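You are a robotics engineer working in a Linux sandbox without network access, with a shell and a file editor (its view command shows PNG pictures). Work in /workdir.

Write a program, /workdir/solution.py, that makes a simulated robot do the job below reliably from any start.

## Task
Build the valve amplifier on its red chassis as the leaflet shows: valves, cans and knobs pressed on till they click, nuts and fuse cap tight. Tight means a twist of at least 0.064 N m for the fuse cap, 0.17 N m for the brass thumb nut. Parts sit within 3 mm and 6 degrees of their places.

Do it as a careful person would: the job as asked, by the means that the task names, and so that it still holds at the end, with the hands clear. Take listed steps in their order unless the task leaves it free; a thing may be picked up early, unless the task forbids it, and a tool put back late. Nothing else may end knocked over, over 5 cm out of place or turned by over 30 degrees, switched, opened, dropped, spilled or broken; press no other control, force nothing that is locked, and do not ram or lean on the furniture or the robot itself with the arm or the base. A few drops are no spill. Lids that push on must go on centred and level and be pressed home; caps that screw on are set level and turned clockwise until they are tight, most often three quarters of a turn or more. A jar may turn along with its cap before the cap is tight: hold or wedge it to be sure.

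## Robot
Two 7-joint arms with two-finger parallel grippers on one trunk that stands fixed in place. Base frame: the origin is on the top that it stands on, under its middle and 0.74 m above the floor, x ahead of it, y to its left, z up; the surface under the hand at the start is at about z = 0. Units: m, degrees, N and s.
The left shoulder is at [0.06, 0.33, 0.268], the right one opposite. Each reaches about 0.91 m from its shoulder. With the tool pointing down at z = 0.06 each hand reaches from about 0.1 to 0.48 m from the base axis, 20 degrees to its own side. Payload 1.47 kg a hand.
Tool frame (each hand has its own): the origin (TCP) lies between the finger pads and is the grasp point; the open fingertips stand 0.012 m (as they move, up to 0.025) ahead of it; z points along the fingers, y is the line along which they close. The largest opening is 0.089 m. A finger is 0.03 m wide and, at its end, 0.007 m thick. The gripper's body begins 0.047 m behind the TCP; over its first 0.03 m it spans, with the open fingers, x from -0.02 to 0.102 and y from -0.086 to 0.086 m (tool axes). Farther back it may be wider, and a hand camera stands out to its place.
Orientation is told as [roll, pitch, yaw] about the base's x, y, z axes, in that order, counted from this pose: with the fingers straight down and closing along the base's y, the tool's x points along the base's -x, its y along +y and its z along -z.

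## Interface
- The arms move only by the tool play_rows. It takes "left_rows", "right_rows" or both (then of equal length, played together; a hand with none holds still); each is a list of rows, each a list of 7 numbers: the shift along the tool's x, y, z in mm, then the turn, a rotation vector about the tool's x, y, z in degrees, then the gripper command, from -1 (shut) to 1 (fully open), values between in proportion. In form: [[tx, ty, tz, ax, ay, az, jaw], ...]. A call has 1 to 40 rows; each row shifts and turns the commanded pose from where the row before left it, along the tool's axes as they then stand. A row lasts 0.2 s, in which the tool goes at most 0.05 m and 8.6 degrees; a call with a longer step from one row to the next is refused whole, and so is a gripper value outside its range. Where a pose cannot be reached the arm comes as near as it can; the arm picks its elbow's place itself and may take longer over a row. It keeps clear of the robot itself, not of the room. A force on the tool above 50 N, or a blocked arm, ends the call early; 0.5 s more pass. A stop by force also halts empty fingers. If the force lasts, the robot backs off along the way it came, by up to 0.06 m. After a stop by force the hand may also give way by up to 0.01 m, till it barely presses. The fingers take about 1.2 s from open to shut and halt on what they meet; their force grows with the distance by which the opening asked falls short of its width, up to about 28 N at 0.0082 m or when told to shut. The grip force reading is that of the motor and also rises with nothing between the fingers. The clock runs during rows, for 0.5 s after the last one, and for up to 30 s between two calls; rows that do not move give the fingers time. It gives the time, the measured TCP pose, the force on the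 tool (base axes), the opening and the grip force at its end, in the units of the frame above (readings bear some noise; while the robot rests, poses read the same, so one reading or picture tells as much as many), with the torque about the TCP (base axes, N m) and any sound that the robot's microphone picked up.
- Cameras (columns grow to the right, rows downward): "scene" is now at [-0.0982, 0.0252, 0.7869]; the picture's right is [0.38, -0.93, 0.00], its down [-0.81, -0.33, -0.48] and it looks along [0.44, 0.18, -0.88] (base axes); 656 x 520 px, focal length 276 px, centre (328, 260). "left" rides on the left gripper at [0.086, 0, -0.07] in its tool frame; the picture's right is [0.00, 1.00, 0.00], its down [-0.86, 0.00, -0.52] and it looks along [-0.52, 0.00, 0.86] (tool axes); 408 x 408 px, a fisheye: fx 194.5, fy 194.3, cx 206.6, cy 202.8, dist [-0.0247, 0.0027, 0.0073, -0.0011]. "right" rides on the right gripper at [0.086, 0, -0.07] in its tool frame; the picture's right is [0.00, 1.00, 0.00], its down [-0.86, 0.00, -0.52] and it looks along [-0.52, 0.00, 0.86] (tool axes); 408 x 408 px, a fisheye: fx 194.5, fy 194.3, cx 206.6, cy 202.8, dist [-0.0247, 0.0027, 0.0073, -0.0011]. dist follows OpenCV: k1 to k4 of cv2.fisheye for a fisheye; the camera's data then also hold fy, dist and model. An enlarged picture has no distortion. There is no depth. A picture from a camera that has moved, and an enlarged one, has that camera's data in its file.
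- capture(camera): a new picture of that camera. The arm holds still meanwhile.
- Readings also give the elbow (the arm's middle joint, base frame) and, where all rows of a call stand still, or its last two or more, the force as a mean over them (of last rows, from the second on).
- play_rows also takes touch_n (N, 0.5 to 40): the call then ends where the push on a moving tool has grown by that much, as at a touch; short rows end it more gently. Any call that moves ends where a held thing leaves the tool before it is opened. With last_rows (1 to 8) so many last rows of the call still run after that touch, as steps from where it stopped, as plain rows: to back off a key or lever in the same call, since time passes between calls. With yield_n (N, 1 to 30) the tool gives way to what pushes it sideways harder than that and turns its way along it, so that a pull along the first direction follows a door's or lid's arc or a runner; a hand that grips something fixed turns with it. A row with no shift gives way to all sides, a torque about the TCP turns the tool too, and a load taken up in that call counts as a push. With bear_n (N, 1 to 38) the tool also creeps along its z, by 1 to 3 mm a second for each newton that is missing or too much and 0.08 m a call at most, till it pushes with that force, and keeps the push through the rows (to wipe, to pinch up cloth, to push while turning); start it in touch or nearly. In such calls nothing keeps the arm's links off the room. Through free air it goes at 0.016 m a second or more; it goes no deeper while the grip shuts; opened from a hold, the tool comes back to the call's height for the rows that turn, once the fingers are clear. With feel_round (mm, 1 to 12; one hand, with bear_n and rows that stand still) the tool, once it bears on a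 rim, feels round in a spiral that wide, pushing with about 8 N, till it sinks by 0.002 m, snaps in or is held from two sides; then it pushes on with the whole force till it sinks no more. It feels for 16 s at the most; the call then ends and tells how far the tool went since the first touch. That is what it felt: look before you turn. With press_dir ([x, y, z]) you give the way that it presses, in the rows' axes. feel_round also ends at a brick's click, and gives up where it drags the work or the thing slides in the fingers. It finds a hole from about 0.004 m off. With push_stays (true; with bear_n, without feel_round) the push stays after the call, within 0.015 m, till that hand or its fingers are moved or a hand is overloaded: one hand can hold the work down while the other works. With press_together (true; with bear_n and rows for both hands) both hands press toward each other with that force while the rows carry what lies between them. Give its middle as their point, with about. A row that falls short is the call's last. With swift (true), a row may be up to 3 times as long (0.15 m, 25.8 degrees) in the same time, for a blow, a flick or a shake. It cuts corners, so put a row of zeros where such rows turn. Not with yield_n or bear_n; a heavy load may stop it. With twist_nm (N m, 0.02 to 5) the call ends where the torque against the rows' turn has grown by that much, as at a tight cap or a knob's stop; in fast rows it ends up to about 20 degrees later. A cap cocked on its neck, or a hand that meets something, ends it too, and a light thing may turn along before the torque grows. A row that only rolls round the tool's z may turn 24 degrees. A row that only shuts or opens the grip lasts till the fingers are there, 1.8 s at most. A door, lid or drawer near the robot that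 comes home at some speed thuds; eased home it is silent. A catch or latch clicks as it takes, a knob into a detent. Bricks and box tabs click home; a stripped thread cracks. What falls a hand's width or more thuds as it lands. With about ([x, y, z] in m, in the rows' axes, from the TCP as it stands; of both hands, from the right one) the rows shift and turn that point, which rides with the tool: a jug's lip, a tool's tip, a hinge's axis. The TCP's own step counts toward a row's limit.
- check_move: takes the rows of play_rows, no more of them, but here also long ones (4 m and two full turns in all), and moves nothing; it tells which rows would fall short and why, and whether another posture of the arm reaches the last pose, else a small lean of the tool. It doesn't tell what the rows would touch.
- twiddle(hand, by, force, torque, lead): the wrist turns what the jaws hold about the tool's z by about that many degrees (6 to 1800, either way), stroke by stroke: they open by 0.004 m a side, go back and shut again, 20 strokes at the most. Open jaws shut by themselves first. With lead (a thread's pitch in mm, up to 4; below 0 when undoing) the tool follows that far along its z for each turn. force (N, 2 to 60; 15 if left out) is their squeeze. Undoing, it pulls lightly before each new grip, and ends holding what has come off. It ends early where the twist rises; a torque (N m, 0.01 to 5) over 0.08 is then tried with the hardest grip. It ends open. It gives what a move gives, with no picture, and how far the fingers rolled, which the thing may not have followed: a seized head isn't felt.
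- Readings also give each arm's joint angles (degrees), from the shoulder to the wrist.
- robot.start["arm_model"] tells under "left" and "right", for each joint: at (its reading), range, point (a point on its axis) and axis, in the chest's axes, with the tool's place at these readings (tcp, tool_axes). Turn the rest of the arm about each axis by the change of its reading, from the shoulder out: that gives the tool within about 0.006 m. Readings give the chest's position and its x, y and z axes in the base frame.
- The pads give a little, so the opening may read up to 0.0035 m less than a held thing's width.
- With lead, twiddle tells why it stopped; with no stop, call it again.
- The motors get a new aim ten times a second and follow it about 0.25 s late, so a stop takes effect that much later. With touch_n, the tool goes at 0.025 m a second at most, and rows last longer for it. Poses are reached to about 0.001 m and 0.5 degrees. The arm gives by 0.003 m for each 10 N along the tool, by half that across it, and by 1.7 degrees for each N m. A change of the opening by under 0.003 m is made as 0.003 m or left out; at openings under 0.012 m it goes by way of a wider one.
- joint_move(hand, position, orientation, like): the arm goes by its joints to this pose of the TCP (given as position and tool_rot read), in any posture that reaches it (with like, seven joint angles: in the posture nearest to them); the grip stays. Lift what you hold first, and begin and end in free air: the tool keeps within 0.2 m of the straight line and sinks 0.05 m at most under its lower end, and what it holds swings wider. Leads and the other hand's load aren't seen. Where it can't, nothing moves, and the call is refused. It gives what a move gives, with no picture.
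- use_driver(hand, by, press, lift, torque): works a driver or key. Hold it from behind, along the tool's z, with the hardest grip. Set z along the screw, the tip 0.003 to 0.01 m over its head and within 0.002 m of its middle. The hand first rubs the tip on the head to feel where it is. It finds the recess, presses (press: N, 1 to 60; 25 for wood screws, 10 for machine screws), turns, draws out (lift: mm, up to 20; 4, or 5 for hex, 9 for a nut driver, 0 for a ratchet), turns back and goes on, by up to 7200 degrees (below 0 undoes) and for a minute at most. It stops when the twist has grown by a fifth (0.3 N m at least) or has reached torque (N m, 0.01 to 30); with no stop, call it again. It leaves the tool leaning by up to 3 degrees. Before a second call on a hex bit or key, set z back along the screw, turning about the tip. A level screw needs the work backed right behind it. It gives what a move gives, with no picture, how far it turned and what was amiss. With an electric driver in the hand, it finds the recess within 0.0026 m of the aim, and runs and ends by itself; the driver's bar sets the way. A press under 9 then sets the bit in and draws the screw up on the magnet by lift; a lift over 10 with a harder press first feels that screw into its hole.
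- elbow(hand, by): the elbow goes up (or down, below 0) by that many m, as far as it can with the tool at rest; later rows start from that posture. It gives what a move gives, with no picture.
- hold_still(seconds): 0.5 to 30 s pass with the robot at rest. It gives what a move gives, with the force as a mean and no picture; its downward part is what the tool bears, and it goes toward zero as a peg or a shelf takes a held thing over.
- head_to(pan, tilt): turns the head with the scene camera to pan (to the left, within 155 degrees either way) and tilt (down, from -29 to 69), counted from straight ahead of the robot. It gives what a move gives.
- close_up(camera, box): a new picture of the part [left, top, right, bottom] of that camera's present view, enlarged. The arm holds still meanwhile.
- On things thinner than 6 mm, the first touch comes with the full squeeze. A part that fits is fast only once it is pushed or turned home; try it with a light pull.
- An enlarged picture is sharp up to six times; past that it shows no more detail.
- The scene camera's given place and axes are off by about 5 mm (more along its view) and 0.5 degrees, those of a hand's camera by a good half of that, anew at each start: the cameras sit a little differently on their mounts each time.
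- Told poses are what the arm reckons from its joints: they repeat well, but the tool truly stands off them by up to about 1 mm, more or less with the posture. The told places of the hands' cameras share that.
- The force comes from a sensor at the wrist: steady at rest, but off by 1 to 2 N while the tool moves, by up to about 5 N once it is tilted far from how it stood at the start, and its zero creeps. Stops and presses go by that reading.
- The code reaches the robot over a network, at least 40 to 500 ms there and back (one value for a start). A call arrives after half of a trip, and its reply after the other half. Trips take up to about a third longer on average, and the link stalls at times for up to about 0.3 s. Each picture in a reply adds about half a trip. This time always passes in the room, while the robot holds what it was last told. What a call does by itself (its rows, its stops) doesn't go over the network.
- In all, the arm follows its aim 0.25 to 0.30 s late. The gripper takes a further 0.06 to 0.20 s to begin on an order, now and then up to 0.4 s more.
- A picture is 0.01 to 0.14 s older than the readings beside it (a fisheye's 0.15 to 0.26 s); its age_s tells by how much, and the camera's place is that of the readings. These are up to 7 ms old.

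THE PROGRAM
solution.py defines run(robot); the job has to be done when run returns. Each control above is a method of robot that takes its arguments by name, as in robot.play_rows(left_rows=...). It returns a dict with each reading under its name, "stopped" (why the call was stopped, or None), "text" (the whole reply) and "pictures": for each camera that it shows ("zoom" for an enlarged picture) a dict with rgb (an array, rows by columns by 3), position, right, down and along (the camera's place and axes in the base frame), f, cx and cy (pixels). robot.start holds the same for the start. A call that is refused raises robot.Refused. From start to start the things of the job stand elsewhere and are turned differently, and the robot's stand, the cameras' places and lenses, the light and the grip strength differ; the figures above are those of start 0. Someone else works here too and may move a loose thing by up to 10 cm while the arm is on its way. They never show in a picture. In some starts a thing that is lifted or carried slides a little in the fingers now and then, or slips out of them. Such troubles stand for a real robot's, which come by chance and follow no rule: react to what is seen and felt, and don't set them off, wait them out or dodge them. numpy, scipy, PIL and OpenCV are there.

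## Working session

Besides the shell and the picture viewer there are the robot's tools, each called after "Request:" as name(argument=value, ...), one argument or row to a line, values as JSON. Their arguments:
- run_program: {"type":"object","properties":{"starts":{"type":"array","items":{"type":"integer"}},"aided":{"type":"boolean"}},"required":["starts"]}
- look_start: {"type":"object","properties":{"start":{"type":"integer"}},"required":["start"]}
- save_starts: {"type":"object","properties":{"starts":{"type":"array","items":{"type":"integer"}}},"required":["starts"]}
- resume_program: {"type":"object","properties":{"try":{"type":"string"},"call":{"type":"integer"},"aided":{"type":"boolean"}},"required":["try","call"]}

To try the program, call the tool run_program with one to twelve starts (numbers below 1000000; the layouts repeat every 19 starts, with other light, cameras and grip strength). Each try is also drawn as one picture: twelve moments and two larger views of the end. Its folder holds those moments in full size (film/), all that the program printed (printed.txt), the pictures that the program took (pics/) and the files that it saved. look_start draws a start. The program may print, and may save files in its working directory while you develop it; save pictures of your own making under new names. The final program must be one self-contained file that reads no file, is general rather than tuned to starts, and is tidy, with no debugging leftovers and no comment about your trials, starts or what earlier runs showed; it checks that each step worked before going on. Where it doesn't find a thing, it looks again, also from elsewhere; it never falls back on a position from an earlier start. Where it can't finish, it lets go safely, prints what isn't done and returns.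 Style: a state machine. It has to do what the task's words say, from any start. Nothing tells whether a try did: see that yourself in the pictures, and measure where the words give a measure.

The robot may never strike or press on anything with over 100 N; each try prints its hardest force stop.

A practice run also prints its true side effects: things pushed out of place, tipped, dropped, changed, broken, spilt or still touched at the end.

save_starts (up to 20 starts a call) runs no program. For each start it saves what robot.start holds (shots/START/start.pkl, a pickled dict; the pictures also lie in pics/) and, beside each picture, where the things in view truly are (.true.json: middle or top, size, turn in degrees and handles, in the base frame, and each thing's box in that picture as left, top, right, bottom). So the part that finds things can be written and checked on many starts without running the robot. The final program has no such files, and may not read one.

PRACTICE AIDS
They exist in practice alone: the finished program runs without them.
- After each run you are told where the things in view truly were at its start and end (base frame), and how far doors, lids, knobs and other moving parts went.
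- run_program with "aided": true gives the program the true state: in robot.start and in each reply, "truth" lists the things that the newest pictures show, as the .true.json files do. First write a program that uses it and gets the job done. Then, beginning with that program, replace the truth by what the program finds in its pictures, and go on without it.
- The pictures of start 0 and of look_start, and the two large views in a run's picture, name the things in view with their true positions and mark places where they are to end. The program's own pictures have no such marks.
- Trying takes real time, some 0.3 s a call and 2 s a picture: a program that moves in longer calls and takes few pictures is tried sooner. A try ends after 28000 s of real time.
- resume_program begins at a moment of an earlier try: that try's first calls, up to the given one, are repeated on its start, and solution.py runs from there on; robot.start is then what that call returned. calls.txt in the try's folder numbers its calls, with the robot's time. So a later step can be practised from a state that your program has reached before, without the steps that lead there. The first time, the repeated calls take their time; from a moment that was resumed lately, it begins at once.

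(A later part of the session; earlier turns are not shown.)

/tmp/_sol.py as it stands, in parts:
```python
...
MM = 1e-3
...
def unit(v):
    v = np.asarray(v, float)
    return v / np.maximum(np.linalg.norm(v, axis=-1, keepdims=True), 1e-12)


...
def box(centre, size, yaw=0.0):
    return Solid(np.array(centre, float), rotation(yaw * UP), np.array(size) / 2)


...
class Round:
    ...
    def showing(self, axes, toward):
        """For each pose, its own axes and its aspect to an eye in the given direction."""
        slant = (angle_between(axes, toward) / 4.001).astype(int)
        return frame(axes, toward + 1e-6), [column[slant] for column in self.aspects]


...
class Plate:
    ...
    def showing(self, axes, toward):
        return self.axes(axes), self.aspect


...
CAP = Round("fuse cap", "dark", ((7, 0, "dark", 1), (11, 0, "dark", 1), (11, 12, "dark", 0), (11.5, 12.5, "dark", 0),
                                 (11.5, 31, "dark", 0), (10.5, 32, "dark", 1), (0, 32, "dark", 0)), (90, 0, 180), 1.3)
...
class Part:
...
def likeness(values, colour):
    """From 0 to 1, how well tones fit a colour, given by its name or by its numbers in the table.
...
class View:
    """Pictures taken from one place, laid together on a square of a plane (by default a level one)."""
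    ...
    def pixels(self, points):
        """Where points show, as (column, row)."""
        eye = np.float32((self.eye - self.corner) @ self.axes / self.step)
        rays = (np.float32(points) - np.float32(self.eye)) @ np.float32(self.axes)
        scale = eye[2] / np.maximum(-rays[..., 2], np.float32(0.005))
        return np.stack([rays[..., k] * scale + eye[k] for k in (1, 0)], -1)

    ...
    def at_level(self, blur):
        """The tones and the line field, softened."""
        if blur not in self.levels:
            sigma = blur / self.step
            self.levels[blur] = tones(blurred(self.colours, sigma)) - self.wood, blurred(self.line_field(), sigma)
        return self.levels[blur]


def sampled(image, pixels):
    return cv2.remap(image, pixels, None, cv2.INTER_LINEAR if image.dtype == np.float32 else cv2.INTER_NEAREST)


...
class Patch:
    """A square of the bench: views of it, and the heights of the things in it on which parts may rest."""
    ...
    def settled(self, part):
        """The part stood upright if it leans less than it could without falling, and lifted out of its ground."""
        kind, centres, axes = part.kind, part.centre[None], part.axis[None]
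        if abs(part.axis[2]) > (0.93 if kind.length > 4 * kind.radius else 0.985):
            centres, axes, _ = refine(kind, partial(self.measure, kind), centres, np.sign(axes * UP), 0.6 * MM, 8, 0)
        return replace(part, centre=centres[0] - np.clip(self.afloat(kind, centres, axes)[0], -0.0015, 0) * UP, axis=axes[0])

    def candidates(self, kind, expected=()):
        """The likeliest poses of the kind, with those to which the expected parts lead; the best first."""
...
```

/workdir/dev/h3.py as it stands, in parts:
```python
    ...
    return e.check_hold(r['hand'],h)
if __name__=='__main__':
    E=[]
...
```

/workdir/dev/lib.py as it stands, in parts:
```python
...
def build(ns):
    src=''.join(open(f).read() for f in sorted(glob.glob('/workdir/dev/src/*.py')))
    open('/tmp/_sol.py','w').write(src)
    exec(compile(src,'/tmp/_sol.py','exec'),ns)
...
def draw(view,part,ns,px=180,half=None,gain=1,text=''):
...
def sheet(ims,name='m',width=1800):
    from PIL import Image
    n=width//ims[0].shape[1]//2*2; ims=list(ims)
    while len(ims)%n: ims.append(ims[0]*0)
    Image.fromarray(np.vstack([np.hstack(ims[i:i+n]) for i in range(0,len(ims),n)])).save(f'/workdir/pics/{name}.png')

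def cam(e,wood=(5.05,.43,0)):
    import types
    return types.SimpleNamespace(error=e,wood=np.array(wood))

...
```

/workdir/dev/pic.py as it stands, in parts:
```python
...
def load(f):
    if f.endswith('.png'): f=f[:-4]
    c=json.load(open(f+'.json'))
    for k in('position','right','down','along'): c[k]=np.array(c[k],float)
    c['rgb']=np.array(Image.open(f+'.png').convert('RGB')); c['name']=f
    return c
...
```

```bash
cd /workdir/dev; cat src/50_motion.py; cat wrap.py; cat mk.sh; cat r1.py
```

```text
# ---------------------------------------------------------------------------------------------- getting about

NO_POINTS = np.zeros((0, 3))
FAIRWAY = 0.32   # the x at which there is the most room between the robot and the back of the bench
TUCK = 25        # the first joint's angle in an arm that is tucked in


def stacked(poses):
    return np.array([p for p, _ in poses]), np.array([R for _, R in poses])


def lifted(pose, by):
    return pose[0] + by * UP, pose[1]


def drawn_back(pose, by):
    return pose[0] - by * pose[1][:, 2], pose[1]


def swung(pose, pivot, angles):
    """The pose turned clockwise by each of the angles about an upright line."""
    return [(pivot + turn @ (pose[0] - pivot), turn @ pose[1]) for turn in rotation(-np.outer(angles, UP))]


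class Mover:
    """Takes the hands from place to place, clear of everything that is known to stand on the bench."""

    def __init__(self, rig, bench):
        self.rig, self.bench = rig, bench
        self.load = {hand: NO_POINTS for hand in OTHER}   # the skin of what each hand holds, in tool axes

    def park_pose(self, hand):
        direction, distance, height = PARK[hand]
        return self.rig.arms[hand].foot + distance * heading(direction) + height * UP, pointing_down(direction)

    def parked(self, hand):
        return np.linalg.norm(self.rig.pose(hand)[0] - self.park_pose(hand)[0]) < 0.02

    def parked_joints(self, hand, tucked=False):
        """An arm that is tucked in has its shoulder turned clockwise, so that its housing points away from the work."""
        q = self.rig.arms[hand].solve(*stacked([self.park_pose(hand)]))[0][0]
        if tucked:
            q[0], q[2] = TUCK, q[0] - TUCK
        return q

    def obstacles(self, hand, but=None, tucked=False):
        """What stands on the bench, and the other arm as it stands when it is parked."""
        other = OTHER[hand]
        q = self.rig.joints(other) if self.parked(other) and not tucked else self.parked_joints(other, tucked)
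        return self.bench.solids(but) + self.rig.arms[other].links(q)

    def skin(self, hand):
        return np.vstack([hand_points(max(self.rig.jaws[hand], self.rig.opening(hand))), self.load[hand]])

    def sweep(self, hand, start, end):
        """Poses from one to another by way of evenly turning joints, which keeps within the joints' limits;
        but the way neither sags nor bulges toward the back of the bench."""
        arm = self.rig.arms[hand]
        q, ease = arm.solve(*stacked([start, end]))
        if ease.min() < -20:
            return None
        for count in range(1, 80):
            share = np.linspace(0, 1, count + 1)
            p, R = arm.forward(q[0] + share[:, None] * (q[1] - q[0]))[:2]
            chord = np.linspace(p[0], p[-1], count + 1)
            p[:, 0], p[:, 2] = np.minimum(p[:, 0], np.maximum(chord[:, 0], FAIRWAY)), np.maximum(p[:, 2], chord[:, 2])
            turns = np.linalg.norm(rotation_vector(R[1:] @ np.swapaxes(R[:-1], 1, 2)), axis=1)
            if np.linalg.norm(np.diff(p, axis=0), axis=1).max() < 0.075 and turns.max() < 20:
                return [*zip(p[1:-1], R[1:-1]), end]
        return None

    def raised(self, hand, pose, points, height):
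        """The pose lifted until all the points are above the height, and drawn in as far as reach demands."""
        p, R = pose
        arm = self.rig.arms[hand]
        lift = max(0.0, height - placed(points, p, R)[:, 2].min())
        options = p + lift * UP + np.linspace(0, lift, 8)[:, None] * unit((arm.foot - p) * [1, 1, 0])
        ease = arm.solve(options, np.tile(R, (8, 1, 1)))[1]
        return options[np.argmax(ease > 0)], R

    def load_room(self, hand, poses):
        """The least room between a hand's load and the arms. The controller does not know of the load."""
        if not len(self.load[hand]):
            return np.inf
        arm, (p, R) = self.rig.arms[hand], stacked(poses)
        others = self.rig.arms[OTHER[hand]].links(self.rig.joints(OTHER[hand]))
        return min(clearance(points, others + arm.links(q)[:2]).min()
                   for points, q in zip(placed(self.load[hand][::3], p, R), arm.solve(p, R)[0]))

    def route(self, hand, goal, beside=()):
        """A clear way to the goal (up, across and down, as low as the things on the bench allow), or None."""
        start, points, solids = self.rig.pose(hand), self.skin(hand), [*self.bench.solids(), *beside]
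        at_ends = room(points, *stacked([start, goal]), solids).min() - 0.002
        for detour, height in itertools.product((0, 0.4, 1), (0.07, 0.12, 0.175, 0.22, 0.29)):
            high_start, high_goal = high = [self.raised(hand, pose, points, height) for pose in (start, goal)]
            wide_start, wide_goal = ((p + [detour * (FAIRWAY - p[0]), 0, 0], R) for p, R in high)
            across = self.sweep(hand, wide_start, wide_goal)
            if across is None:
                continue
            if detour:
                across = legs(high_start, [wide_start], 0.05) + across + legs(wide_goal, [high_goal], 0.05)
            level = [pose for a, b in itertools.pairwise([high_start, *across]) for pose in line(a, b, 0.02, 7)]
            upright = line(start, high_start, 0.015, 8) + line(high_goal, goal, 0.015, 8)
            if (room(points, *stacked(level), solids).min() >= (0.012 if height < 0.175 else min(0.012, at_ends))
                    and room(points, *stacked(upright), solids).min() >= min(0.003, at_ends)
                    and self.load_room(hand, level + upright) >= min(0, self.load_room(hand, [start]) - 0.002)):
                up = legs(start, [high_start], 0.05) if high_start[0][2] > start[0][2] else []
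                down = [high_goal] + line(high_goal, goal, 0.05, 8) if high_goal[0][2] > goal[0][2] else []
                return up + across + down + [goal]
        return None

    def drive(self, paths):
        stopped = self.rig.follow(paths, swift=True)
        for hand, path in paths.items():
            p, R = self.rig.pose(hand)
            if stopped or np.linalg.norm(p - path[-1][0]) > 0.008 or np.abs(R - path[-1][1]).max() > 0.06:
                raise Setback(f"the {hand} hand did not get there: {stopped or 'out of reach'}")

    def hand_solids(self, hand):
        """Roughly the room that a hand and its load take up."""
        bunches = bunched(placed(self.skin(hand), *self.rig.pose(hand)))
        return [box((bunch.min(0) + bunch.max(0)) / 2, np.ptp(bunch, axis=0)) for bunch in bunches]

    def parking(self, hand):
        """The way to the parking place as {hand: path}; nothing if the hand is there already."""
        if self.parked(hand):
            return {}
        path = self.route(hand, self.park_pose(hand), self.hand_solids(OTHER[hand]))
        if path is None:
            raise Setback(f"no clear way to park the {hand} hand")
        return {hand: path}

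    def park(self, hand):
        if path := self.parking(hand):
            self.drive(path)

    def tuck(self, hand):
        self.park(hand)
        reading = self.rig.reading
        if abs(self.rig.joints(hand)[0] - TUCK) > 10:
            self.rig.call("joint_move", hand=hand, position=reading[hand + "_position"], orientation=reading[hand + "_tool_rot"],
                          like=self.parked_joints(hand, True).tolist())

    def go(self, hand, goal, later=(), meeting=False):
        """Takes a hand to its goal, if the arm can also go on from there through the later poses.
        The other hand gets out of the way, unless the two are meeting."""
        other = OTHER[hand]
        if len(self.load[hand]) and not meeting:
            self.park(other)
        path = self.route(hand, goal, self.hand_solids(other) if meeting else ())
        if path is None:
            return False
        whole, aside = {hand: path + legs(path[-1], later)}, {} if meeting else self.parking(other)
        if aside and not self.rig.reaches(whole | aside):
            self.drive(aside)
            aside = {}
        if not aside and not self.rig.reaches(whole):
            return False
        self.drive({hand: path} | aside)
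        return True

    def feel_way(self, hand, pose):
        """Goes straight to a pose, ready to stop at a touch. Gives the distance by which it was stopped short."""
        if self.rig.move(hand, *pose, step=0.003, touch_n=4):
            return np.linalg.norm(self.rig.pose(hand)[0] - pose[0])
        return 0.0

    def back_off(self, hand):
        """Frees a hand that has no load from what it may grip, and draws it back from the other hand;
        or takes a hand up from whatever it is close to."""
        rig, empty = self.rig, not len(self.load[hand])
        if empty and rig.jaws[hand] == 0:
            rig.grip(hand, min(rig.opening(hand) + 0.008, FULL_OPENING))
        p, R = rig.pose(hand)
        if np.linalg.norm(p - rig.pose(OTHER[hand])[0]) < 0.12:
            if empty:
                rig.move(hand, *drawn_back((p, R), 0.08))
        elif room(self.skin(hand), p[None], R[None], self.bench.solids(), 0.03)[0] < 0.03:
            rig.shift(hand, 0.06 * UP)

    def look_at(self, hand, marks, azimuth, slant, distance, facing=None, strict=4, field=56):
        """Points the hand down where its camera sees the marks from about this side, slant and distance.
        The stricter, the more of those it gives up to have every mark in sight and within the field (degrees)."""
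        arm, camera = self.rig.arms[hand], self.rig.cameras[hand]
        facing = bearing(self.rig.pose(hand)[1][:, 0]) if facing is None else facing
        swing, steep, far, turn = grid(np.arange(-60, 61, 20.0), [2.2, 1, 0.6, 0.2, -1, -2.2], [1, 1.25, 1.6], np.arange(-180, 180, 20.0))
        slants = np.radians(slant * steep)[:, None]
        eyes = marks.mean(0) + distance * far[:, None] * (np.sin(slants) * heading(azimuth + swing) + np.cos(slants) * UP)
        R = pointing_down(facing + turn)
        p = eyes - R @ camera.place
        points, solids, rays = self.skin(hand), self.obstacles(hand), unit((marks - eyes[:, None]) @ R)
        behind_hand = cKDTree(unit(points - camera.place)).query(rays)[0] < 0.05
        off_axis = angle_between(rays, camera.axes[:, 2])
        cost = (np.abs(swing) / 50 + 2 * np.abs(1 - steep) + 2 * (far - 1) + np.abs(turn) / 200 + shortfall(arm.solve(p, R)[1])
                + (strict * (behind_hand | (off_axis > field)) + (off_axis / 45) ** 3).mean(1))

        def hindrance(rows):
            sight = np.linspace(marks, eyes[rows, None], 40, axis=2)[:, :, 3:]
            blocked = clearance(sight, solids).min(2) < 0
            return strict * blocked.mean(1) + np.where(room(points, p[rows], R[rows], solids, 0.03) > 0.02, 0, np.inf)

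        if not any(self.go(hand, (p[i], R[i])) for i, _ in itertools.islice(best_of(cost, p, R, hindrance), 12)):
            raise Setback("found nowhere to look from")


def room(points, p, R, solids, limit=0.015):
    """For each pose, how much room the bench top and the solids leave round the points (tool axes)."""
    return np.minimum(gaps(points, p, R, solids, limit), (R[:, 2] @ points.T).min(1) + p[:, 2])


def best_of(cost, p, R, extra_cost):
    """Yields (index, total cost) of poses, best first. The extra cost, slow to work out, is only asked for
    where it can matter. A caller who asks for more did not like the last pose, so its likes are put back."""
    total, known = cost.astype(float), np.zeros(len(cost), bool)
    while len(total) and np.isfinite(total.min()):
        best = total.argmin()
        if known[best]:
            yield best, total[best]
            total += 0.7 * ((np.linalg.norm(p - p[best], axis=1) < 0.05) & (np.abs(R - R[best]).max((1, 2)) < 0.3))
            total[best] = np.inf
        else:
            rows = np.argsort(np.where(known, np.inf, total))[:min(60 + known.sum() // 2, 3000)]
            rows = rows[~known[rows] & np.isfinite(total[rows])]
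            total[rows] += extra_cost(rows)
            known[rows] = True


def legs(start, poses, step=0.03):
    """Straight, unhurried legs through the poses, with a halt at the end of each."""
    return [pose for a, b in itertools.pairwise([start, *poses]) for pose in line(a, b, step, 8) + [b]]


def shortfall(ease):
    """The cost of working near the limits of the joints."""
    return np.where(ease < 1, np.inf, np.maximum(0, 1 - ease / 12) ** 2)




# ---- development wrapper
import pickle as _pk, time as _tm, traceback as _tb, sys as _sys
np.set_printoptions(precision=1,suppress=True,linewidth=250)
CFG={}
class _Stop(BaseException): pass
class _W:
    def __init__(s,robot):
        s._r=robot; s.start=robot.start; s.Refused=robot.Refused; s.n=0; s.f=open('log.txt','w'); s.t=0; s.rec=[]; s.truth=[]; s.tag=''; s.line=''; s.bad=0; s.turned=0
    def note(s,*a): print(f'   [{s.n}]',*a,file=s.f,flush=True)
    def __getattr__(s,name):
        def f(**kw):
            try: r=getattr(s._r,name)(**kw)
            except s._r.Refused as e: s.note('REFUSED',name,e); raise
            s.n+=1
            hs=[h for h in('left','right') if h+'_rows' in kw or kw.get('hand')==h]
            a={k:(len(v) if k.endswith('rows') and not isinstance(v,int) else np.round(v,2).tolist() if not isinstance(v,(str,bool)) else v) for k,v in kw.items() if k!='box'}
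            ex=[l[:330].split('; the commanded')[0] for l in r['text'].split('\n') if not l.startswith(('left_','right_','time','chest','head pan','left joints','right joints'))]
            o=''
            if 'left_position' in r:
                s.t=r['time']
                for h in hs: o+=f" {h[0].upper()} {(np.array(r[h+'_position'])*1000).round(1).tolist()} {r[h+'_tool_rot']} F{r[h+'_ft_force']} T{r[h+'_wrist_torque']} w{r[h+'_grip_width']*1000:.1f}/{r[h+'_grip_force']} q{np.round(r[h+'_joint angles']).astype(int).tolist()}"
            if name=='close_up':
                s.truth=r.get('truth',[]); j=s.job; h=kw['camera']
                s.rec.append(dict(n=s.n,tag=s.tag,hand=h,pic=r['pictures']['zoom'],pose=j.rig.pose(h),opening=j.rig.opening(h),truth=s.truth,error=j.rig.cameras[h].error,wood=j.rig.cameras[h].wood,
                    hold=j.hold and (j.hold.kind.name,j.hold.centre,j.hold.axis,j.hold.width),part=j.part and (j.part.kind.name,j.part.centre,j.part.axis),step=j.to_do and j.to_do[0].name))
            for w in('leant','out of reach','thud','crack'):
                if w in r['text'] and name!='check_move': s.line+=f' !{w}@{s.n}'
            print(s.n,f'{s.t:.1f}',name,' '.join(f'{k}={v}' for k,v in a.items()),o.replace(', ',','),*(ex if name!='close_up' else []),file=s.f,flush=True)
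            if s.t>CFG.get('tmax',1500): raise _Stop()
            return r
        return f
_KEY={'rectifier':'rectifier','power valve':'power','small valve':'small','screening can':'screening can','fuse cap':'fuse cap','knob':'knob','thumb nut':'nut','fuse':'fuse','valve guard':'guard'}
def _true(part):
    T=[t for t in DEV.truth if _KEY[part.kind.name] in t['name'] and 'board' not in t['name'] and (part.kind is not FUSE or t['name']=='fuse')]
    if not T: return ''
    t=min(T,key=lambda t:np.linalg.norm(t['centre']-part.centre)); return f" err{(part.centre-t['centre'])*1e3} tilt {angle_between(part.axis,UP):.0f}/{t['tilt']}"
def _hs(h): return 'end' if abs(h.axis[1])>.5 else f'phi{np.degrees(np.arctan2(h.axis[0],-h.axis[2])):.0f}[{h.pad_span()[0]*1e3:.0f},{h.pad_span()[1]*1e3:.0f}]x{h.centre[0]*1e3:.0f}'
def _tag(name,after=None):
    f=getattr(Eyes,name)
    def w(self,*a,**k):
        old=DEV.tag; DEV.tag=name
        try: r=f(self,*a,**k)
        finally: DEV.tag=old
        if after: after(self,r,*a)
        return r
    setattr(Eyes,name,w)
def _ch(self,r,*a):
    c=self.bench.chassis; t=[t for t in DEV.truth if 'chassis' in t['name']]
    DEV.note('CHASSIS',f'{c.x*1e3:.1f} {c.y*1e3:.1f} {wrap(c.yaw):.2f}',t and (t[0]['centre'],t[0]['yaw']),[(h,k.error*[1e3,1e3,1e3,1,1,1]) for h,k in self.rig.cameras.items()] if len(a)==2 else '')
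_tag('inspect',lambda s,r,p: DEV.note('INSPECT',p.kind.name,p.centre*1e3,'->',r and f'{r.centre*1e3} {np.round(r.axis,2).tolist()} s{r.score:.2f}'+_true(r)))
_tag('check_hold',lambda s,r,h,hold: DEV.note('HOLD',_hs(hold),_true(hold.part(*s.rig.pose(h))),'->',_hs(r),_true(r.part(*s.rig.pose(h)))))
_tag('survey',lambda s,r,*a: DEV.note('SURVEY',[(p.kind.name,np.round(p.centre*1e3).astype(int).tolist(),round(float(p.score),2)) for p in s.bench.loose]))
for _n in('check_chassis','calibrate','find_chassis'): _tag(_n,_ch)
def _state(name):
    f=getattr(Job,name)
    def w(self):
        DEV.job=self; t=_tm.process_time(); n=len(self.to_do); nm=n and self.to_do[0].name; DEV.note('==',name.upper(),self.to_do[0].name if self.to_do else '')
        try: nxt=f(self)
        except Setback as e:
            DEV.note('SETBACK',e); DEV.line+=f' X{name}@{DEV.n}'; DEV.bad+=1
            if DEV.bad>CFG.get('bad',99): print(e); raise _Stop()
            raise
        o=''
        if name in('pick','pass_over') and self.hold: o=f' {self.hand[0].upper()} {_hs(self.hold)}'; DEV.note(o)
        if name in('put_down','clear_way','search'): DEV.line+=' '+name
        DEV.note(f'cpu {_tm.process_time()-t:.1f}')
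        if len(self.to_do)<n:
            if DEV.line: print(f'{nm} t={DEV.t:.0f}{DEV.line}')
            DEV.line=''
        if name=='survey' and 'steps' in CFG:
            k=CFG['steps']; k=k(self) if callable(k) else k; self.to_do=[LEAFLET[i] for i in k]; self.bench.fitted=[LEAFLET[i] for i in CFG.get('virtual',[])]
        return nxt
    setattr(Job,name,w)
for _s in list(State)[:-1]: _state(_s.name.lower())
_wu=Job.winds_up
def _winds(self,hold,angle,twist):
    r=_wu(self,hold,angle,twist); DEV.note('WINDS',r,f'{self.twist(hold)-twist+self.planner.step.twist:.2f} after {DEV.turned:.0f}'); 
    if r: DEV.line+=f' tight{self.twist(hold)-twist+self.planner.step.twist:.2f}@{DEV.turned:.0f}'; DEV.turned=0
    return r
Job.winds_up=_winds
_sb=Job.swing_back
def _swb(self,*a):
    r=_sb(self,*a); DEV.turned+=r[1]; return r
Job.swing_back=_swb
_run=run
def run(robot):
    global DEV
    DEV=_W(robot); t0=_tm.time()
    try: _run(DEV)
    except _Stop: print('dev stop')
    except Exception: print(_tb.format_exc()[-900:])
    print(f'end t={DEV.t:.0f} calls={DEV.n} real={_tm.time()-t0:.0f} cpu={_tm.process_time():.0f}',DEV.line)
    if CFG.get('rec',1): _pk.dump(DEV.rec,open('rec.pkl','wb'))
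# usage: mk.sh 'CFG.update(...)'  -> dev build;  mk.sh final -> clean build
cd /workdir/dev
if [ "$1" = final ]; then cat src/*.py > ../solution.py; else (cat src/*.py wrap.py; echo "$1") > ../solution.py; fi
python -c "import ast;ast.parse(open('/workdir/solution.py').read())" && wc -l ../solution.py
# usage: r1.py run:n,n,n run:n ... -> sheet of recorded pictures
from lib import *
import cv2
ims=[]
for a in sys.argv[1:]:
    run,ns=a.split(':'); rec={r['n']:r for r in pickle.load(open(glob.glob(f'/workdir/runs/{run}/rec.pkl')[0],'rb'))}
    if ns.isalpha() or '_' in ns: ns=[n for n,r in rec.items() if r['tag']==ns]
    else: ns=map(int,ns.split(','))
    for n in ns:
        im=cv2.resize(rec[n]['pic']['rgb'],(300,300),interpolation=cv2.INTER_AREA); cv2.putText(im,f'{run[-3:]}:{n}',(2,12),0,.45,(255,0,255),1,cv2.LINE_AA); ims.append(im)
sheet(ims)
```

```bash
cd /workdir/dev; cat lib.py; cat f.sh; cat brief.sh; ls
```

```text
import glob,pickle,json,sys,os,time
import numpy as np
def build(ns):
    src=''.join(open(f).read() for f in sorted(glob.glob('/workdir/dev/src/*.py')))
    open('/tmp/_sol.py','w').write(src)
    exec(compile(src,'/tmp/_sol.py','exec'),ns)
def logpath(S):
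    return sorted(glob.glob(f'/workdir/runs/01[567]_start{S}/log.pkl'))[-1]
def loadlog(S): return pickle.load(open(logpath(S),'rb'))
def truth(S):
    th={}
    for f in glob.glob(f'/workdir/shots/{S%19}/pics/*.true.json'):
        for t in json.load(open(f))['things']: th[(t['name'],tuple(t['centre']))]=t
    return list(th.values())
REG={'right':(0.25,-0.12),'left':(0.29,0.50)}
def survey_views(S,h,ns,step=0.0007):
    cal=pickle.load(open('/workdir/dev/cal.pkl','rb')); log=loadlog(S)
    return [ns['View']([l[2] for l in log if l[0]==f'sur{k}' and l[1]==h],cam(cal[S][1][h]),np.r_[REG[h],0],0.22,step) for k in(0,1)]
def kind_of(name,ns):
    for k,v in {'rectifier':'RECTIFIER','power':'POWER_VALVE','small valve':'SMALL_VALVE','screening':'CAN','cap':'CAP','knob':'KNOB','nut':'NUT','guard':'GUARD','fuse':'FUSE'}.items():
        if k in name and 'board' not in name: return ns[v]
def draw(view,part,ns,px=180,half=None,gain=1,text=''):
    import cv2
    k=part.kind; half=half or (k.length/2+0.012)
    c=view.pixels(part.centre); s=half/view.step*1.08; M=np.array([[0,-1,0],[-1,0,0]],float)*0
    sc=px/(2*s); M=np.array([[-sc,0,px/2+c[0]*sc],[0,-sc,px/2+c[1]*sc]])
    im=cv2.warpAffine(np.clip(view.colours*gain,0,255).astype(np.uint8),M,(px,px),flags=cv2.INTER_CUBIC)
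    tw=ns['unit'](view.eye-part.centre); F,a=k.showing(part.axis[None],tw[None]); F=F[0]; a=[c[0] for c in a] if hasattr(k,'profile') else a
    for p,o in zip(view.pixels(a[0]@F.T+part.centre),a[2]):
        q=M@np.r_[p,1]; cv2.circle(im,(int(round(q[0]*16)),int(round(q[1]*16))),12,(255,0,0) if o else (0,255,0),-1,cv2.LINE_AA,4)
    cv2.putText(im,text,(1,10),0,0.36,(255,0,255),1,cv2.LINE_AA)
    return im
def sheet(ims,name='m',width=1800):
    from PIL import Image
    n=width//ims[0].shape[1]//2*2; ims=list(ims)
    while len(ims)%n: ims.append(ims[0]*0)
    Image.fromarray(np.vstack([np.hstack(ims[i:i+n]) for i in range(0,len(ims),n)])).save(f'/workdir/pics/{name}.png')

def cam(e,wood=(5.05,.43,0)):
    import types
    return types.SimpleNamespace(error=e,wood=np.array(wood))

def startof(S): return pickle.load(open(f'/workdir/shots/{S%19}/start.pkl','rb'))
def arms(S,ns):
    st=startof(S); return [ns['Arm'](st['arm_model'][h],st['chest position'],st['chest axes']) for h in('left','right')]
class FakeRobot:
    class Refused(Exception): pass
    def __init__(s,S): s.start=startof(S)
def world(S,ns):
    rig=ns['Rig'](FakeRobot(S)); b=ns['Bench'](rig.arms.values()); d=pickle.load(open(f'/workdir/dev/bench{S}.pkl','rb'))
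    K={k.name:k for k in ns.values() if isinstance(k,(ns['Round'],ns['Plate']))}; P=ns['Part']
    b.chassis=ns['Chassis'](*d['chassis']); b.lost=False; b.leaflet=ns['Solid'](**d['leaflet']); b.cloth=d['cloth'] and ns['Solid'](**d['cloth'])
    b.boards={K[n]:P(K[n],c,a) for n,c,a in d['boards']}; b.loose=[P(K[n],c,a,s) for n,c,a,s in d['loose']]+b.in_stands(ns['FUSE'])
    return rig,b,ns['Mover'](rig,b)
f () 
{ 
    awk -v a=$2 -v b=$3 '{n=$1; gsub(/[\[\]]/,"",n); if (n+0>=a && n+0<=b) print}' $1/log.txt | grep -v "cpu " | sed 's/play_rows //; s/press_dir=\[[^]]*\]//; s/stopped in row \([0-9]*\) ([a-z]* hand):/STOP\1/; s/_rows//g' | cut -c1-${4:-230}
}
# brief.sh RUN [from_call [to_call]] : the gist of a log
awk -v a=${2:-0} -v b=${3:-9999} '{n=$1; gsub(/[\[\]]/,"",n); if (n+0>=a && n+0<=b) print}' /workdir/runs/$1/log.txt | grep "INSPECT .*->\|HOLD\|SETBACK\|bear_n\|^   \[[0-9]*\]  [LR]\|stopped\|leant\|REFUSED\|heard" | sed 's/ -> phi.*//; s/play_rows [a-z]*_rows=//; s/press_dir=\[[^]]*\]//; s/ q\[[^]]*\]//; s/stopped in row \([0-9]*\) ([a-z]* hand):/STOP\1/; s/it sank and bears again.*/sank/; s/the [a-z]* tool went since the first touch//' | cut -c1-230
a1.py
a2.py
b1.py
base.py
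bench100.pkl
bench101.pkl
bench102.pkl
bench103.pkl
bench104.pkl
bench105.pkl
bench106.pkl
bench107.pkl
bench108.pkl
bench109.pkl
bench110.pkl
bench111.pkl
bench112.pkl
bench113.pkl
bench114.pkl
bench115.pkl
bench116.pkl
bench117.pkl
bench118.pkl
both.sh
brief.sh
c1.py
c2.py
c3.py
cal.pkl
dbg.py
e1.py
e2.py
e3.py
e4.py
e5.py
e6.py
e7.py
expA.py
expC.py
f.sh
f1.py
f2.py
f3.py
f4.py
feas.py
g1.py
g2.py
g3.py
geo1.py
gp.py
h1.py
h2.py
h3.py
h4.py
k0.py
k1.py
kin.py
lib.py
log.sh
mk.sh
mont.py
p1.py
pic.py
r1.py
s1.py
s2.py
sim.py
src
strip.py
t1.py
t2.py
t_survey.py
tsum.sh
v1.py
v2.py
v3.py
v4.py
w1.py
w2.py
w3.py
w4.py
w5.py
w6.py
wrap.py
x.py
```

```bash
cd /workdir/dev; python r1.py 027_start112:inspect >/dev/null; python - <<'E'
import pickle
for run in('027_start112','027_start101'):
    rec=pickle.load(open(f'/workdir/runs/{run}/rec.pkl','rb'))
    print(run,[(r['n'],r['tag'][:3]) for r in rec if r['step']=='fuse cap'])
E
grep -n "INSPECT fuse cap\|SURVEY" ../runs/027_start112/log.txt | cut -c1-260 | tail -30
```

```text
027_start112 [(616, 'ins'), (619, 'ins'), (622, 'sur'), (625, 'sur'), (628, 'sur'), (629, 'sur'), (630, 'sur'), (631, 'sur'), (634, 'sur'), (635, 'sur'), (636, 'sur'), (637, 'sur'), (640, 'sur'), (641, 'sur'), (642, 'sur'), (643, 'sur'), (646, 'sur'), (647, 'sur'), (648, 'sur'), (649, 'sur'), (652, 'sur'), (655, 'sur'), (658, 'sur'), (659, 'sur'), (660, 'sur'), (661, 'sur'), (664, 'sur'), (665, 'sur'), (666, 'sur'), (667, 'sur'), (670, 'sur'), (671, 'sur'), (672, 'sur'), (673, 'sur'), (676, 'sur'), (677, 'sur'), (678, 'sur'), (679, 'sur'), (682, 'sur'), (683, 'sur'), (684, 'sur'), (685, 'sur'), (688, 'sur'), (689, 'sur'), (690, 'sur'), (691, 'sur'), (694, 'sur'), (695, 'sur'), (696, 'sur'), (697, 'sur'), (700, 'sur'), (701, 'sur'), (702, 'sur'), (703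, 'sur'), (707, 'sur'), (708, 'sur'), (709, 'sur'), (710, 'sur'), (713, 'sur'), (714, 'sur'), (715, 'sur'), (716, 'sur'), (719, 'ins'), (722, 'ins'), (725, 'sur'), (726, 'sur'), (727, 'sur'), (728, 'sur'), (731, 'sur'), (732, 'sur'), (733, 'sur'), (734, 'sur'), (737, 'sur'), (738, 'sur'), (739, 'sur'), (740, 'sur'), (743, 'sur'), (744, 'sur'), (745, 'sur'), (746, 'sur'), (749, 'sur'), (752, 'sur'), (755, 'sur'), (756, 'sur'), (757, 'sur'), (758, 'sur'), (761, 'sur'), (762, 'sur'), (763, 'sur'), (764, 'sur'), (767, 'sur'), (768, 'sur'), (769, 'sur'), (770, 'sur'), (773, 'sur'), (774, 'sur'), (775, 'sur'), (776, 'sur'), (779, 'sur'), (780, 'sur'), (781, 'sur'), (782, 'sur'), (785, 'sur'), (786, 'sur'), (787, 'sur'), (788, 'sur'), (791, 'sur'), (794, 'sur'), (797, 'sur'), (798, 'sur'), (799, 'sur'), (800, 'sur'), (803, 'sur'), (804, 'sur'), (805, 'sur'), (806, 'sur'), (809, 'sur'), (810, 'sur'), (811, 'sur'), (812, 'sur'), (815, 'sur'), (816, 'sur'), (817, 'sur'), (818, 'sur'), (821, 'sur'), (824, 'sur'), (827, 'sur'), (828, 'sur'), (829, 'sur'), (830, 'sur'), (833, 'sur'), (834, 'sur'), (835, 'sur'), (836, 'sur'), (839, 'sur'), (840, 'sur'), (841, 'sur'), (842, 'sur'), (845, 'sur'), (846, 'sur'), (847, 'sur'), (848, 'sur'), (851, 'sur'), (852, 'sur'), (853, 'sur'), (854, 'sur'), (857, 'sur'), (858, 'sur'), (859, 'sur'), (860, 'sur'), (863, 'sur'), (864, 'sur'), (865, 'sur'), (866, 'sur'), (869, 'sur'), (870, 'sur'), (871, 'sur'), (872, 'sur'), (875, 'sur'), (876, 'sur'), (877, 'sur'), (878, 'sur'), (881, 'sur'), (882, 'sur'), (883, 'sur'), (884, 'sur'), (887, 'ins'), (890, 'ins'), (893, 'sur'), (894, 'sur'), (895, 'sur'), (896, 'sur'), (899, 'sur'), (900, 'sur'), (901, 'sur'), (902, 'sur'), (905, 'sur'), (906, 'sur'), (907, 'sur'), (908, 'sur'), (911, 'sur'), (912, 'sur'),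 (913, 'sur'), (914, 'sur'), (917, 'sur'), (920, 'sur'), (923, 'sur'), (924, 'sur'), (925, 'sur'), (926, 'sur'), (929, 'sur'), (930, 'sur'), (931, 'sur'), (932, 'sur'), (935, 'sur'), (936, 'sur'), (937, 'sur'), (938, 'sur'), (941, 'sur'), (942, 'sur'), (943, 'sur'), (944, 'sur'), (947, 'sur'), (948, 'sur'), (949, 'sur'), (950, 'sur'), (953, 'sur'), (954, 'sur'), (955, 'sur'), (956, 'sur'), (960, 'sur'), (963, 'sur'), (966, 'sur'), (967, 'sur'), (968, 'sur'), (969, 'sur'), (972, 'sur'), (973, 'sur'), (974, 'sur'), (975, 'sur'), (978, 'sur'), (979, 'sur'), (980, 'sur'), (981, 'sur'), (984, 'sur'), (985, 'sur'), (986, 'sur'), (987, 'sur'), (990, 'sur'), (993, 'sur'), (996, 'sur'), (997, 'sur'), (998, 'sur'), (999, 'sur'), (1002, 'sur'), (1003, 'sur'), (1004, 'sur'), (1005, 'sur'), (1008, 'sur'), (1009, 'sur'), (1010, 'sur'), (1011, 'sur'), (1014, 'sur'), (1015, 'sur'), (1016, 'sur'), (1017, 'sur'), (1020, 'sur'), (1021, 'sur'), (1022, 'sur'), (1023, 'sur'), (1026, 'sur'), (1027, 'sur'), (1028, 'sur'), (1029, 'sur'), (1032, 'sur'), (1033, 'sur'), (1034, 'sur'), (1035, 'sur'), (1038, 'sur'), (1039, 'sur'), (1040, 'sur'), (1041, 'sur'), (1044, 'sur'), (1045, 'sur'), (1046, 'sur'), (1047, 'sur'), (1050, 'sur'), (1051, 'sur'), (1052, 'sur'), (1053, 'sur'), (1056, 'ins'), (1059, 'ins'), (1062, 'sur'), (1063, 'sur'), (1064, 'sur'), (1065, 'sur'), (1068, 'sur'), (1069, 'sur'), (1070, 'sur'), (1071, 'sur'), (1074, 'sur'), (1075, 'sur'), (1076, 'sur'), (1077, 'sur'), (1080, 'sur'), (1081, 'sur'), (1082, 'sur'), (1083, 'sur'), (1086, 'sur'), (1089, 'sur'), (1092, 'sur'), (1093, 'sur'), (1094, 'sur'), (1095, 'sur'), (1098, 'sur'), (1099, 'sur'), (1100, 'sur'), (1101, 'sur'), (1104, 'sur'), (1105, 'sur'), (1106, 'sur'), (1107, 'sur'), (1110, 'sur'), (1111, 'sur'), (1112, 'sur'), (1113,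 'sur'), (1116, 'sur'), (1117, 'sur'), (1118, 'sur'), (1119, 'sur'), (1122, 'sur'), (1123, 'sur'), (1124, 'sur'), (1125, 'sur'), (1128, 'sur'), (1131, 'sur'), (1134, 'sur'), (1135, 'sur'), (1136, 'sur'), (1137, 'sur'), (1140, 'sur'), (1141, 'sur'), (1142, 'sur'), (1143, 'sur'), (1146, 'sur'), (1147, 'sur'), (1148, 'sur'), (1149, 'sur'), (1152, 'sur'), (1153, 'sur'), (1154, 'sur'), (1155, 'sur'), (1158, 'sur'), (1161, 'sur'), (1164, 'sur'), (1165, 'sur'), (1166, 'sur'), (1167, 'sur'), (1170, 'sur'), (1171, 'sur'), (1172, 'sur'), (1173, 'sur'), (1176, 'sur'), (1177, 'sur'), (1178, 'sur'), (1179, 'sur'), (1182, 'sur'), (1183, 'sur'), (1184, 'sur'), (1185, 'sur'), (1188, 'sur'), (1189, 'sur'), (1190, 'sur'), (1191, 'sur'), (1194, 'sur'), (1195, 'sur'), (1196, 'sur'), (1197, 'sur'), (1200, 'sur'), (1201, 'sur'), (1202, 'sur'), (1203, 'sur'), (1206, 'sur'), (1207, 'sur'), (1208, 'sur'), (1209, 'sur'), (1213, 'sur'), (1214, 'sur'), (1215, 'sur'), (1216, 'sur'), (1219, 'sur'), (1220, 'sur'), (1221, 'sur'), (1222, 'sur'), (1225, 'ins'), (1228, 'ins'), (1236, 'che'), (1239, 'che'), (1247, 'che'), (1353, 'che')]
027_start101 [(586, 'ins'), (589, 'ins'), (609, 'ins'), (612, 'ins'), (615, 'sur'), (618, 'sur'), (621, 'sur'), (622, 'sur'), (623, 'sur'), (624, 'sur'), (627, 'sur'), (628, 'sur'), (629, 'sur'), (630, 'sur'), (633, 'sur'), (634, 'sur'), (635, 'sur'), (636, 'sur'), (639, 'sur'), (640, 'sur'), (641, 'sur'), (642, 'sur'), (645, 'sur'), (648, 'sur'), (651, 'sur'), (652, 'sur'), (653, 'sur'), (654, 'sur'), (657, 'sur'), (658, 'sur'), (659, 'sur'), (660, 'sur'), (663, 'sur'), (664, 'sur'), (665, 'sur'), (666, 'sur'), (669, 'sur'), (670, 'sur'), (671, 'sur'), (672, 'sur'), (675, 'sur'), (676, 'sur'), (677, 'sur'), (678, 'sur'), (681, 'sur'), (682, 'sur'), (683, 'sur'), (684, 'sur'),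 (687, 'sur'), (688, 'sur'), (689, 'sur'), (690, 'sur'), (693, 'sur'), (694, 'sur'), (695, 'sur'), (696, 'sur'), (699, 'sur'), (700, 'sur'), (701, 'sur'), (702, 'sur'), (705, 'sur'), (706, 'sur'), (707, 'sur'), (708, 'sur'), (711, 'ins'), (714, 'ins'), (717, 'sur'), (718, 'sur'), (719, 'sur'), (720, 'sur'), (723, 'sur'), (724, 'sur'), (725, 'sur'), (726, 'sur'), (729, 'sur'), (730, 'sur'), (731, 'sur'), (732, 'sur'), (735, 'sur'), (736, 'sur'), (737, 'sur'), (738, 'sur'), (741, 'sur'), (744, 'sur'), (747, 'sur'), (748, 'sur'), (749, 'sur'), (750, 'sur'), (753, 'sur'), (754, 'sur'), (755, 'sur'), (756, 'sur'), (759, 'sur'), (760, 'sur'), (761, 'sur'), (762, 'sur'), (765, 'sur'), (766, 'sur'), (767, 'sur'), (768, 'sur'), (771, 'sur'), (772, 'sur'), (773, 'sur'), (774, 'sur'), (777, 'sur'), (778, 'sur'), (779, 'sur'), (780, 'sur'), (783, 'sur'), (786, 'sur'), (789, 'sur'), (790, 'sur'), (791, 'sur'), (792, 'sur'), (795, 'sur'), (796, 'sur'), (797, 'sur'), (798, 'sur'), (801, 'sur'), (802, 'sur'), (803, 'sur'), (804, 'sur'), (807, 'sur'), (808, 'sur'), (809, 'sur'), (810, 'sur'), (813, 'sur'), (816, 'sur'), (819, 'sur'), (820, 'sur'), (821, 'sur'), (822, 'sur'), (825, 'sur'), (826, 'sur'), (827, 'sur'), (828, 'sur'), (831, 'sur'), (832, 'sur'), (833, 'sur'), (834, 'sur'), (837, 'sur'), (838, 'sur'), (839, 'sur'), (840, 'sur'), (843, 'sur'), (844, 'sur'), (845, 'sur'), (846, 'sur'), (849, 'sur'), (850, 'sur'), (851, 'sur'), (852, 'sur'), (855, 'sur'), (856, 'sur'), (857, 'sur'), (858, 'sur'), (861, 'sur'), (862, 'sur'), (863, 'sur'), (864, 'sur'), (868, 'sur'), (869, 'sur'), (870, 'sur'), (871, 'sur'), (874, 'sur'), (875, 'sur'), (876, 'sur'), (877, 'sur'), (880, 'ins'), (883, 'ins'), (886, 'sur'), (887, 'sur'), (888, 'sur'), (889, 'sur'), (892, 'sur'), (893, 'sur'), (894, 'sur'),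 (895, 'sur'), (898, 'sur'), (899, 'sur'), (900, 'sur'), (901, 'sur'), (904, 'sur'), (905, 'sur'), (906, 'sur'), (907, 'sur'), (910, 'sur'), (913, 'sur'), (916, 'sur'), (917, 'sur'), (918, 'sur'), (919, 'sur'), (922, 'sur'), (923, 'sur'), (924, 'sur'), (925, 'sur'), (928, 'sur'), (929, 'sur'), (930, 'sur'), (931, 'sur'), (934, 'sur'), (935, 'sur'), (936, 'sur'), (937, 'sur'), (940, 'sur'), (941, 'sur'), (942, 'sur'), (943, 'sur'), (946, 'sur'), (947, 'sur'), (948, 'sur'), (949, 'sur'), (952, 'sur'), (955, 'sur'), (958, 'sur'), (959, 'sur'), (960, 'sur'), (961, 'sur'), (964, 'sur'), (965, 'sur'), (966, 'sur'), (967, 'sur'), (970, 'sur'), (971, 'sur'), (972, 'sur'), (973, 'sur'), (976, 'sur'), (977, 'sur'), (978, 'sur'), (979, 'sur'), (982, 'sur'), (985, 'sur'), (988, 'sur'), (989, 'sur'), (990, 'sur'), (991, 'sur'), (994, 'sur'), (995, 'sur'), (996, 'sur'), (997, 'sur'), (1000, 'sur'), (1001, 'sur'), (1002, 'sur'), (1003, 'sur'), (1006, 'sur'), (1007, 'sur'), (1008, 'sur'), (1009, 'sur'), (1012, 'sur'), (1013, 'sur'), (1014, 'sur'), (1015, 'sur'), (1018, 'sur'), (1019, 'sur'), (1020, 'sur'), (1021, 'sur'), (1024, 'sur'), (1025, 'sur'), (1026, 'sur'), (1027, 'sur'), (1030, 'sur'), (1031, 'sur'), (1032, 'sur'), (1033, 'sur')]
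1314:   [944] SURVEY [('knob', [343, 608, 10], 1.61), ('knob', [357, 402, 18], 1.59), ('knob', [333, 495, 19], 1.5)]
1331:   [956] SURVEY [('knob', [343, 608, 10], 1.61), ('knob', [357, 402, 18], 1.59), ('knob', [333, 495, 19], 1.5)]
1345:   [963] SURVEY [('knob', [343, 608, 10], 1.61), ('knob', [357, 402, 18], 1.59), ('knob', [333, 495, 19], 1.5)]
1362:   [975] SURVEY [('knob', [343, 608, 10], 1.61), ('knob', [357, 402, 18], 1.59), ('knob', [333, 495, 19], 1.5)]
1379:   [987] SURVEY [('knob', [343, 608, 10], 1.61), ('knob', [357, 402, 18], 1.59), ('knob', [333, 495, 19], 1.5)]
1390:   [993] SURVEY [('knob', [343, 608, 10], 1.61), ('knob', [357, 402, 18], 1.59), ('knob', [333, 495, 19], 1.5)]
1407:   [1005] SURVEY [('knob', [343, 608, 10], 1.61), ('knob', [357, 402, 18], 1.59), ('knob', [333, 495, 19], 1.5)]
1424:   [1017] SURVEY [('knob', [343, 608, 10], 1.61), ('knob', [357, 402, 18], 1.59), ('knob', [333, 495, 19], 1.5)]
1441:   [1029] SURVEY [('knob', [343, 608, 10], 1.61), ('knob', [357, 402, 18], 1.59), ('knob', [333, 495, 19], 1.5)]
1458:   [1041] SURVEY [('knob', [343, 608, 10], 1.61), ('knob', [357, 402, 18], 1.59), ('knob', [333, 495, 19], 1.5)]
1477:   [1053] SURVEY [('knob', [343, 608, 10], 1.61), ('knob', [357, 402, 18], 1.59), ('knob', [333, 495, 19], 1.5), ('fuse cap', [231, -47, 25], 1.54)]
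1481:   [1053] == INSPECT fuse cap
1488:   [1059] INSPECT fuse cap [231.4 -47.1  25.3] -> None
1505:   [1071] SURVEY [('knob', [343, 608, 10], 1.61), ('knob', [357, 402, 18], 1.59), ('knob', [333, 495, 19], 1.5)]
1522:   [1083] SURVEY [('knob', [343, 608, 10], 1.61), ('knob', [357, 402, 18], 1.59), ('knob', [333, 495, 19], 1.5)]
1533:   [1089] SURVEY [('knob', [343, 608, 10], 1.61), ('knob', [357, 402, 18], 1.59), ('knob', [333, 495, 19], 1.5)]
1550:   [1101] SURVEY [('knob', [343, 608, 10], 1.61), ('knob', [357, 402, 18], 1.59), ('knob', [333, 495, 19], 1.5)]
1567:   [1113] SURVEY [('knob', [343, 608, 10], 1.61), ('knob', [357, 402, 18], 1.59), ('knob', [333, 495, 19], 1.5)]
1584:   [1125] SURVEY [('knob', [343, 608, 10], 1.61), ('knob', [357, 402, 18], 1.59), ('knob', [333, 495, 19], 1.5)]
1597:   [1131] SURVEY [('knob', [343, 608, 10], 1.61), ('knob', [357, 402, 18], 1.59), ('knob', [333, 495, 19], 1.5)]
1614:   [1143] SURVEY [('knob', [343, 608, 10], 1.61), ('knob', [357, 402, 18], 1.59), ('knob', [333, 495, 19], 1.5)]
1631:   [1155] SURVEY [('knob', [343, 608, 10], 1.61), ('knob', [357, 402, 18], 1.59), ('knob', [333, 495, 19], 1.5)]
1642:   [1161] SURVEY [('knob', [343, 608, 10], 1.61), ('knob', [357, 402, 18], 1.59), ('knob', [333, 495, 19], 1.5)]
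1659:   [1173] SURVEY [('knob', [343, 608, 10], 1.61), ('knob', [357, 402, 18], 1.59), ('knob', [333, 495, 19], 1.5)]
1676:   [1185] SURVEY [('knob', [343, 608, 10], 1.61), ('knob', [357, 402, 18], 1.59), ('knob', [333, 495, 19], 1.5)]
1693:   [1197] SURVEY [('knob', [343, 608, 10], 1.61), ('knob', [357, 402, 18], 1.59), ('knob', [333, 495, 19], 1.5)]
1710:   [1209] SURVEY [('knob', [343, 608, 10], 1.61), ('knob', [357, 402, 18], 1.59), ('knob', [333, 495, 19], 1.5)]
1730:   [1222] SURVEY [('knob', [343, 608, 10], 1.61), ('knob', [357, 402, 18], 1.59), ('knob', [333, 495, 19], 1.5), ('fuse cap', [228, -47, 26], 1.5)]
1734:   [1222] == INSPECT fuse cap
1741:   [1228] INSPECT fuse cap [228.2 -46.8  26.1] -> [230.6 -46.3  25. ] [0.0, 0.0, 1.0] s1.36 err[ 0.6 -1.3  0. ] tilt 0/0
```

```bash
cd /workdir/dev; cat > i1.py <<'E'
# i1.py: score parts of the upright cap in recorded close looks
from lib import *
build(globals())
def pairs(run,step):
    rec=[r for r in pickle.load(open(f'/workdir/runs/{run}/rec.pkl','rb')) if r['tag']=='inspect' and r['part'][0]==step]
    return list(zip(rec[::2],rec[1::2]))
def parts3(kind,centres,axes,views,blur):
    sums, weights = np.zeros((2, 3, len(centres)))
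    for view in views:
        own, (points, across, outline, faces, colours) = kind.showing(axes, unit(view.eye - centres))
        points, beside, faces = (view.pixels(some @ np.float32(np.swapaxes(own, 1, 2)) + np.float32(centres[:, None]))
                                 for some in (points, points + (2 * MM + blur) * across, faces))
        values, lines = view.at_level(blur)
        (u, v), (even, odd) = np.moveaxis(beside - points, -1, 0), np.moveaxis(sampled(lines, points), -1, 0)
        for k, (value, weight) in enumerate((
                ((even * (u * u - v * v) + odd * 2 * u * v) / (u * u + v * v + 1e-6), sampled(view.seen, points)),
                (likeness(sampled(values, faces), colours), sampled(view.seen, faces)),
                (likeness(sampled(values, beside), kind.colour), sampled(view.seen, beside) * outline))):
            sums[k] += (value * weight).mean(1); weights[k] += weight.mean(1)
    return (sums/(weights+.1))[:,0].round(2)
if __name__=='__main__':
  ims=[]
  for run in sys.argv[1:]:
    for a,b in pairs(run,'fuse cap'):
        c=a['part'][1]; half=CAP.length/2+.025
        V=[View([r['pic']],cam(r['error'],r['wood']),c,half,np.clip(half/200,.0003,.0007)) for r in(a,b)]
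        T=[t for t in a['truth']+b['truth'] if 'fuse cap' in t['name']]
        t=T[0]; P=Patch(V,c,half,[box([*c[:2],.0045],[.3,.3,.009])])
        f=P.settled(P.candidates(CAP,[Part(CAP,c,a['part'][2])])[0])
        print(run,a['n'],t['centre'],t['tilt'],(f.centre-t['centre']).round(4)*1e3,f.axis.round(2),round(f.score,2),parts3(CAP,f.centre[None],f.axis[None],V,.5e-3),V[0].wood.round(2),a['wood'].round(2))
        for v in V: ims.append(draw(v,f,globals(),225,gain=1.5,text=f"{run[-3:]}:{a['n']} {f.score:.2f}"))
  sheet(ims)
E
python i1.py 027_start112 027_start101 027_start100 027_start103 027_start110 027_start113 027_start118
```

```text
027_start112 616 [0.23, -0.045, 0.025] 0 [ 0.8 -1.2  0. ] [0. 0. 1.] 1.23 [0.99 0.37 0.26] [ 5.15  0.42 -0.  ] [ 5.17  0.44 -0.  ]
027_start112 719 [0.23, -0.045, 0.025] 0 [ 0.7 -1.5  0. ] [0. 0. 1.] 1.31 [0.94 0.47 0.25] [ 5.19  0.41 -0.  ] [ 5.24  0.43 -0.  ]
027_start112 887 [0.23, -0.045, 0.025] 0 [ 0.4 -0.6  0. ] [0. 0. 1.] 1.19 [0.91 0.39 0.26] [ 5.15  0.42 -0.  ] [ 5.2   0.44 -0.  ]
027_start112 1056 [0.23, -0.045, 0.025] 0 [ 0.8 -1.6  0. ] [0. 0. 1.] 1.15 [0.84 0.41 0.26] [ 5.23  0.44 -0.  ] [ 5.23  0.44 -0.  ]
027_start112 1225 [0.23, -0.045, 0.025] 0 [ 0.6 -1.3  0. ] [0. 0. 1.] 1.35 [0.79 0.55 0.26] [ 5.23  0.42 -0.  ] [ 5.26  0.44 -0.  ]
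027_start101 586 [0.171, -0.113, 0.011] 88 [ 1.  -0.2  1.4] [-0.21  0.98  0.02] 1.21 [0.87 0.82 0.01] [ 5.04  0.39 -0.01] [ 4.93  0.43 -0.02]
027_start101 609 [0.241, -0.06, 0.025] 0 [-0.  1.  0.] [0. 0. 1.] 1.26 [0.97 0.46 0.28] [ 5.03  0.42 -0.02] [ 4.93  0.43 -0.02]
027_start101 711 [0.241, -0.06, 0.025] 0 [0.5 0.5 0. ] [0. 0. 1.] 1.13 [0.85 0.41 0.3 ] [ 4.84  0.42 -0.02] [ 4.9   0.43 -0.02]
027_start101 880 [0.241, -0.06, 0.025] 0 [0.1 0.7 0. ] [0. 0. 1.] 1.14 [0.89 0.38 0.27] [ 4.97  0.41 -0.02] [ 4.94  0.43 -0.02]
027_start100 546 [0.248, -0.072, 0.02] 88 [-0.7 -0.5  0.5] [0.27 0.96 0.01] 1.8 [1.04 0.8  0.36] [4.86 0.43 0.02] [4.98 0.44 0.02]
027_start103 476 [0.235, -0.099, 0.02] 88 [-0.   0.6  0.3] [-0.72 -0.69  0.02] 1.72 [0.93 0.86 0.38] [5.   0.46 0.  ] [4.97 0.46 0.  ]
027_start110 578 [0.324, -0.264, 0.011] 88 [-3.  -0.3  9.6] [-1.    0.02  0.04] 1.21 [0.48 0.68 0.04] [ 4.91  0.52 -0.01] [ 5.01  0.49 -0.01]
027_start113 595 [0.262, -0.152, 0.02] 88 [0.6 1.2 0.6] [ 0.14 -0.99  0.02] 1.61 [0.95 0.83 0.35] [4.92 0.45 0.  ] [4.87 0.46 0.  ]
027_start118 476 [0.256, -0.196, 0.02] 90 [-0.7  1.4  0.5] [ 0.67 -0.74 -0.  ] 1.97 [1.18 0.81 0.12] [ 4.84  0.49 -0.01] [ 4.85  0.48 -0.  ]
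```

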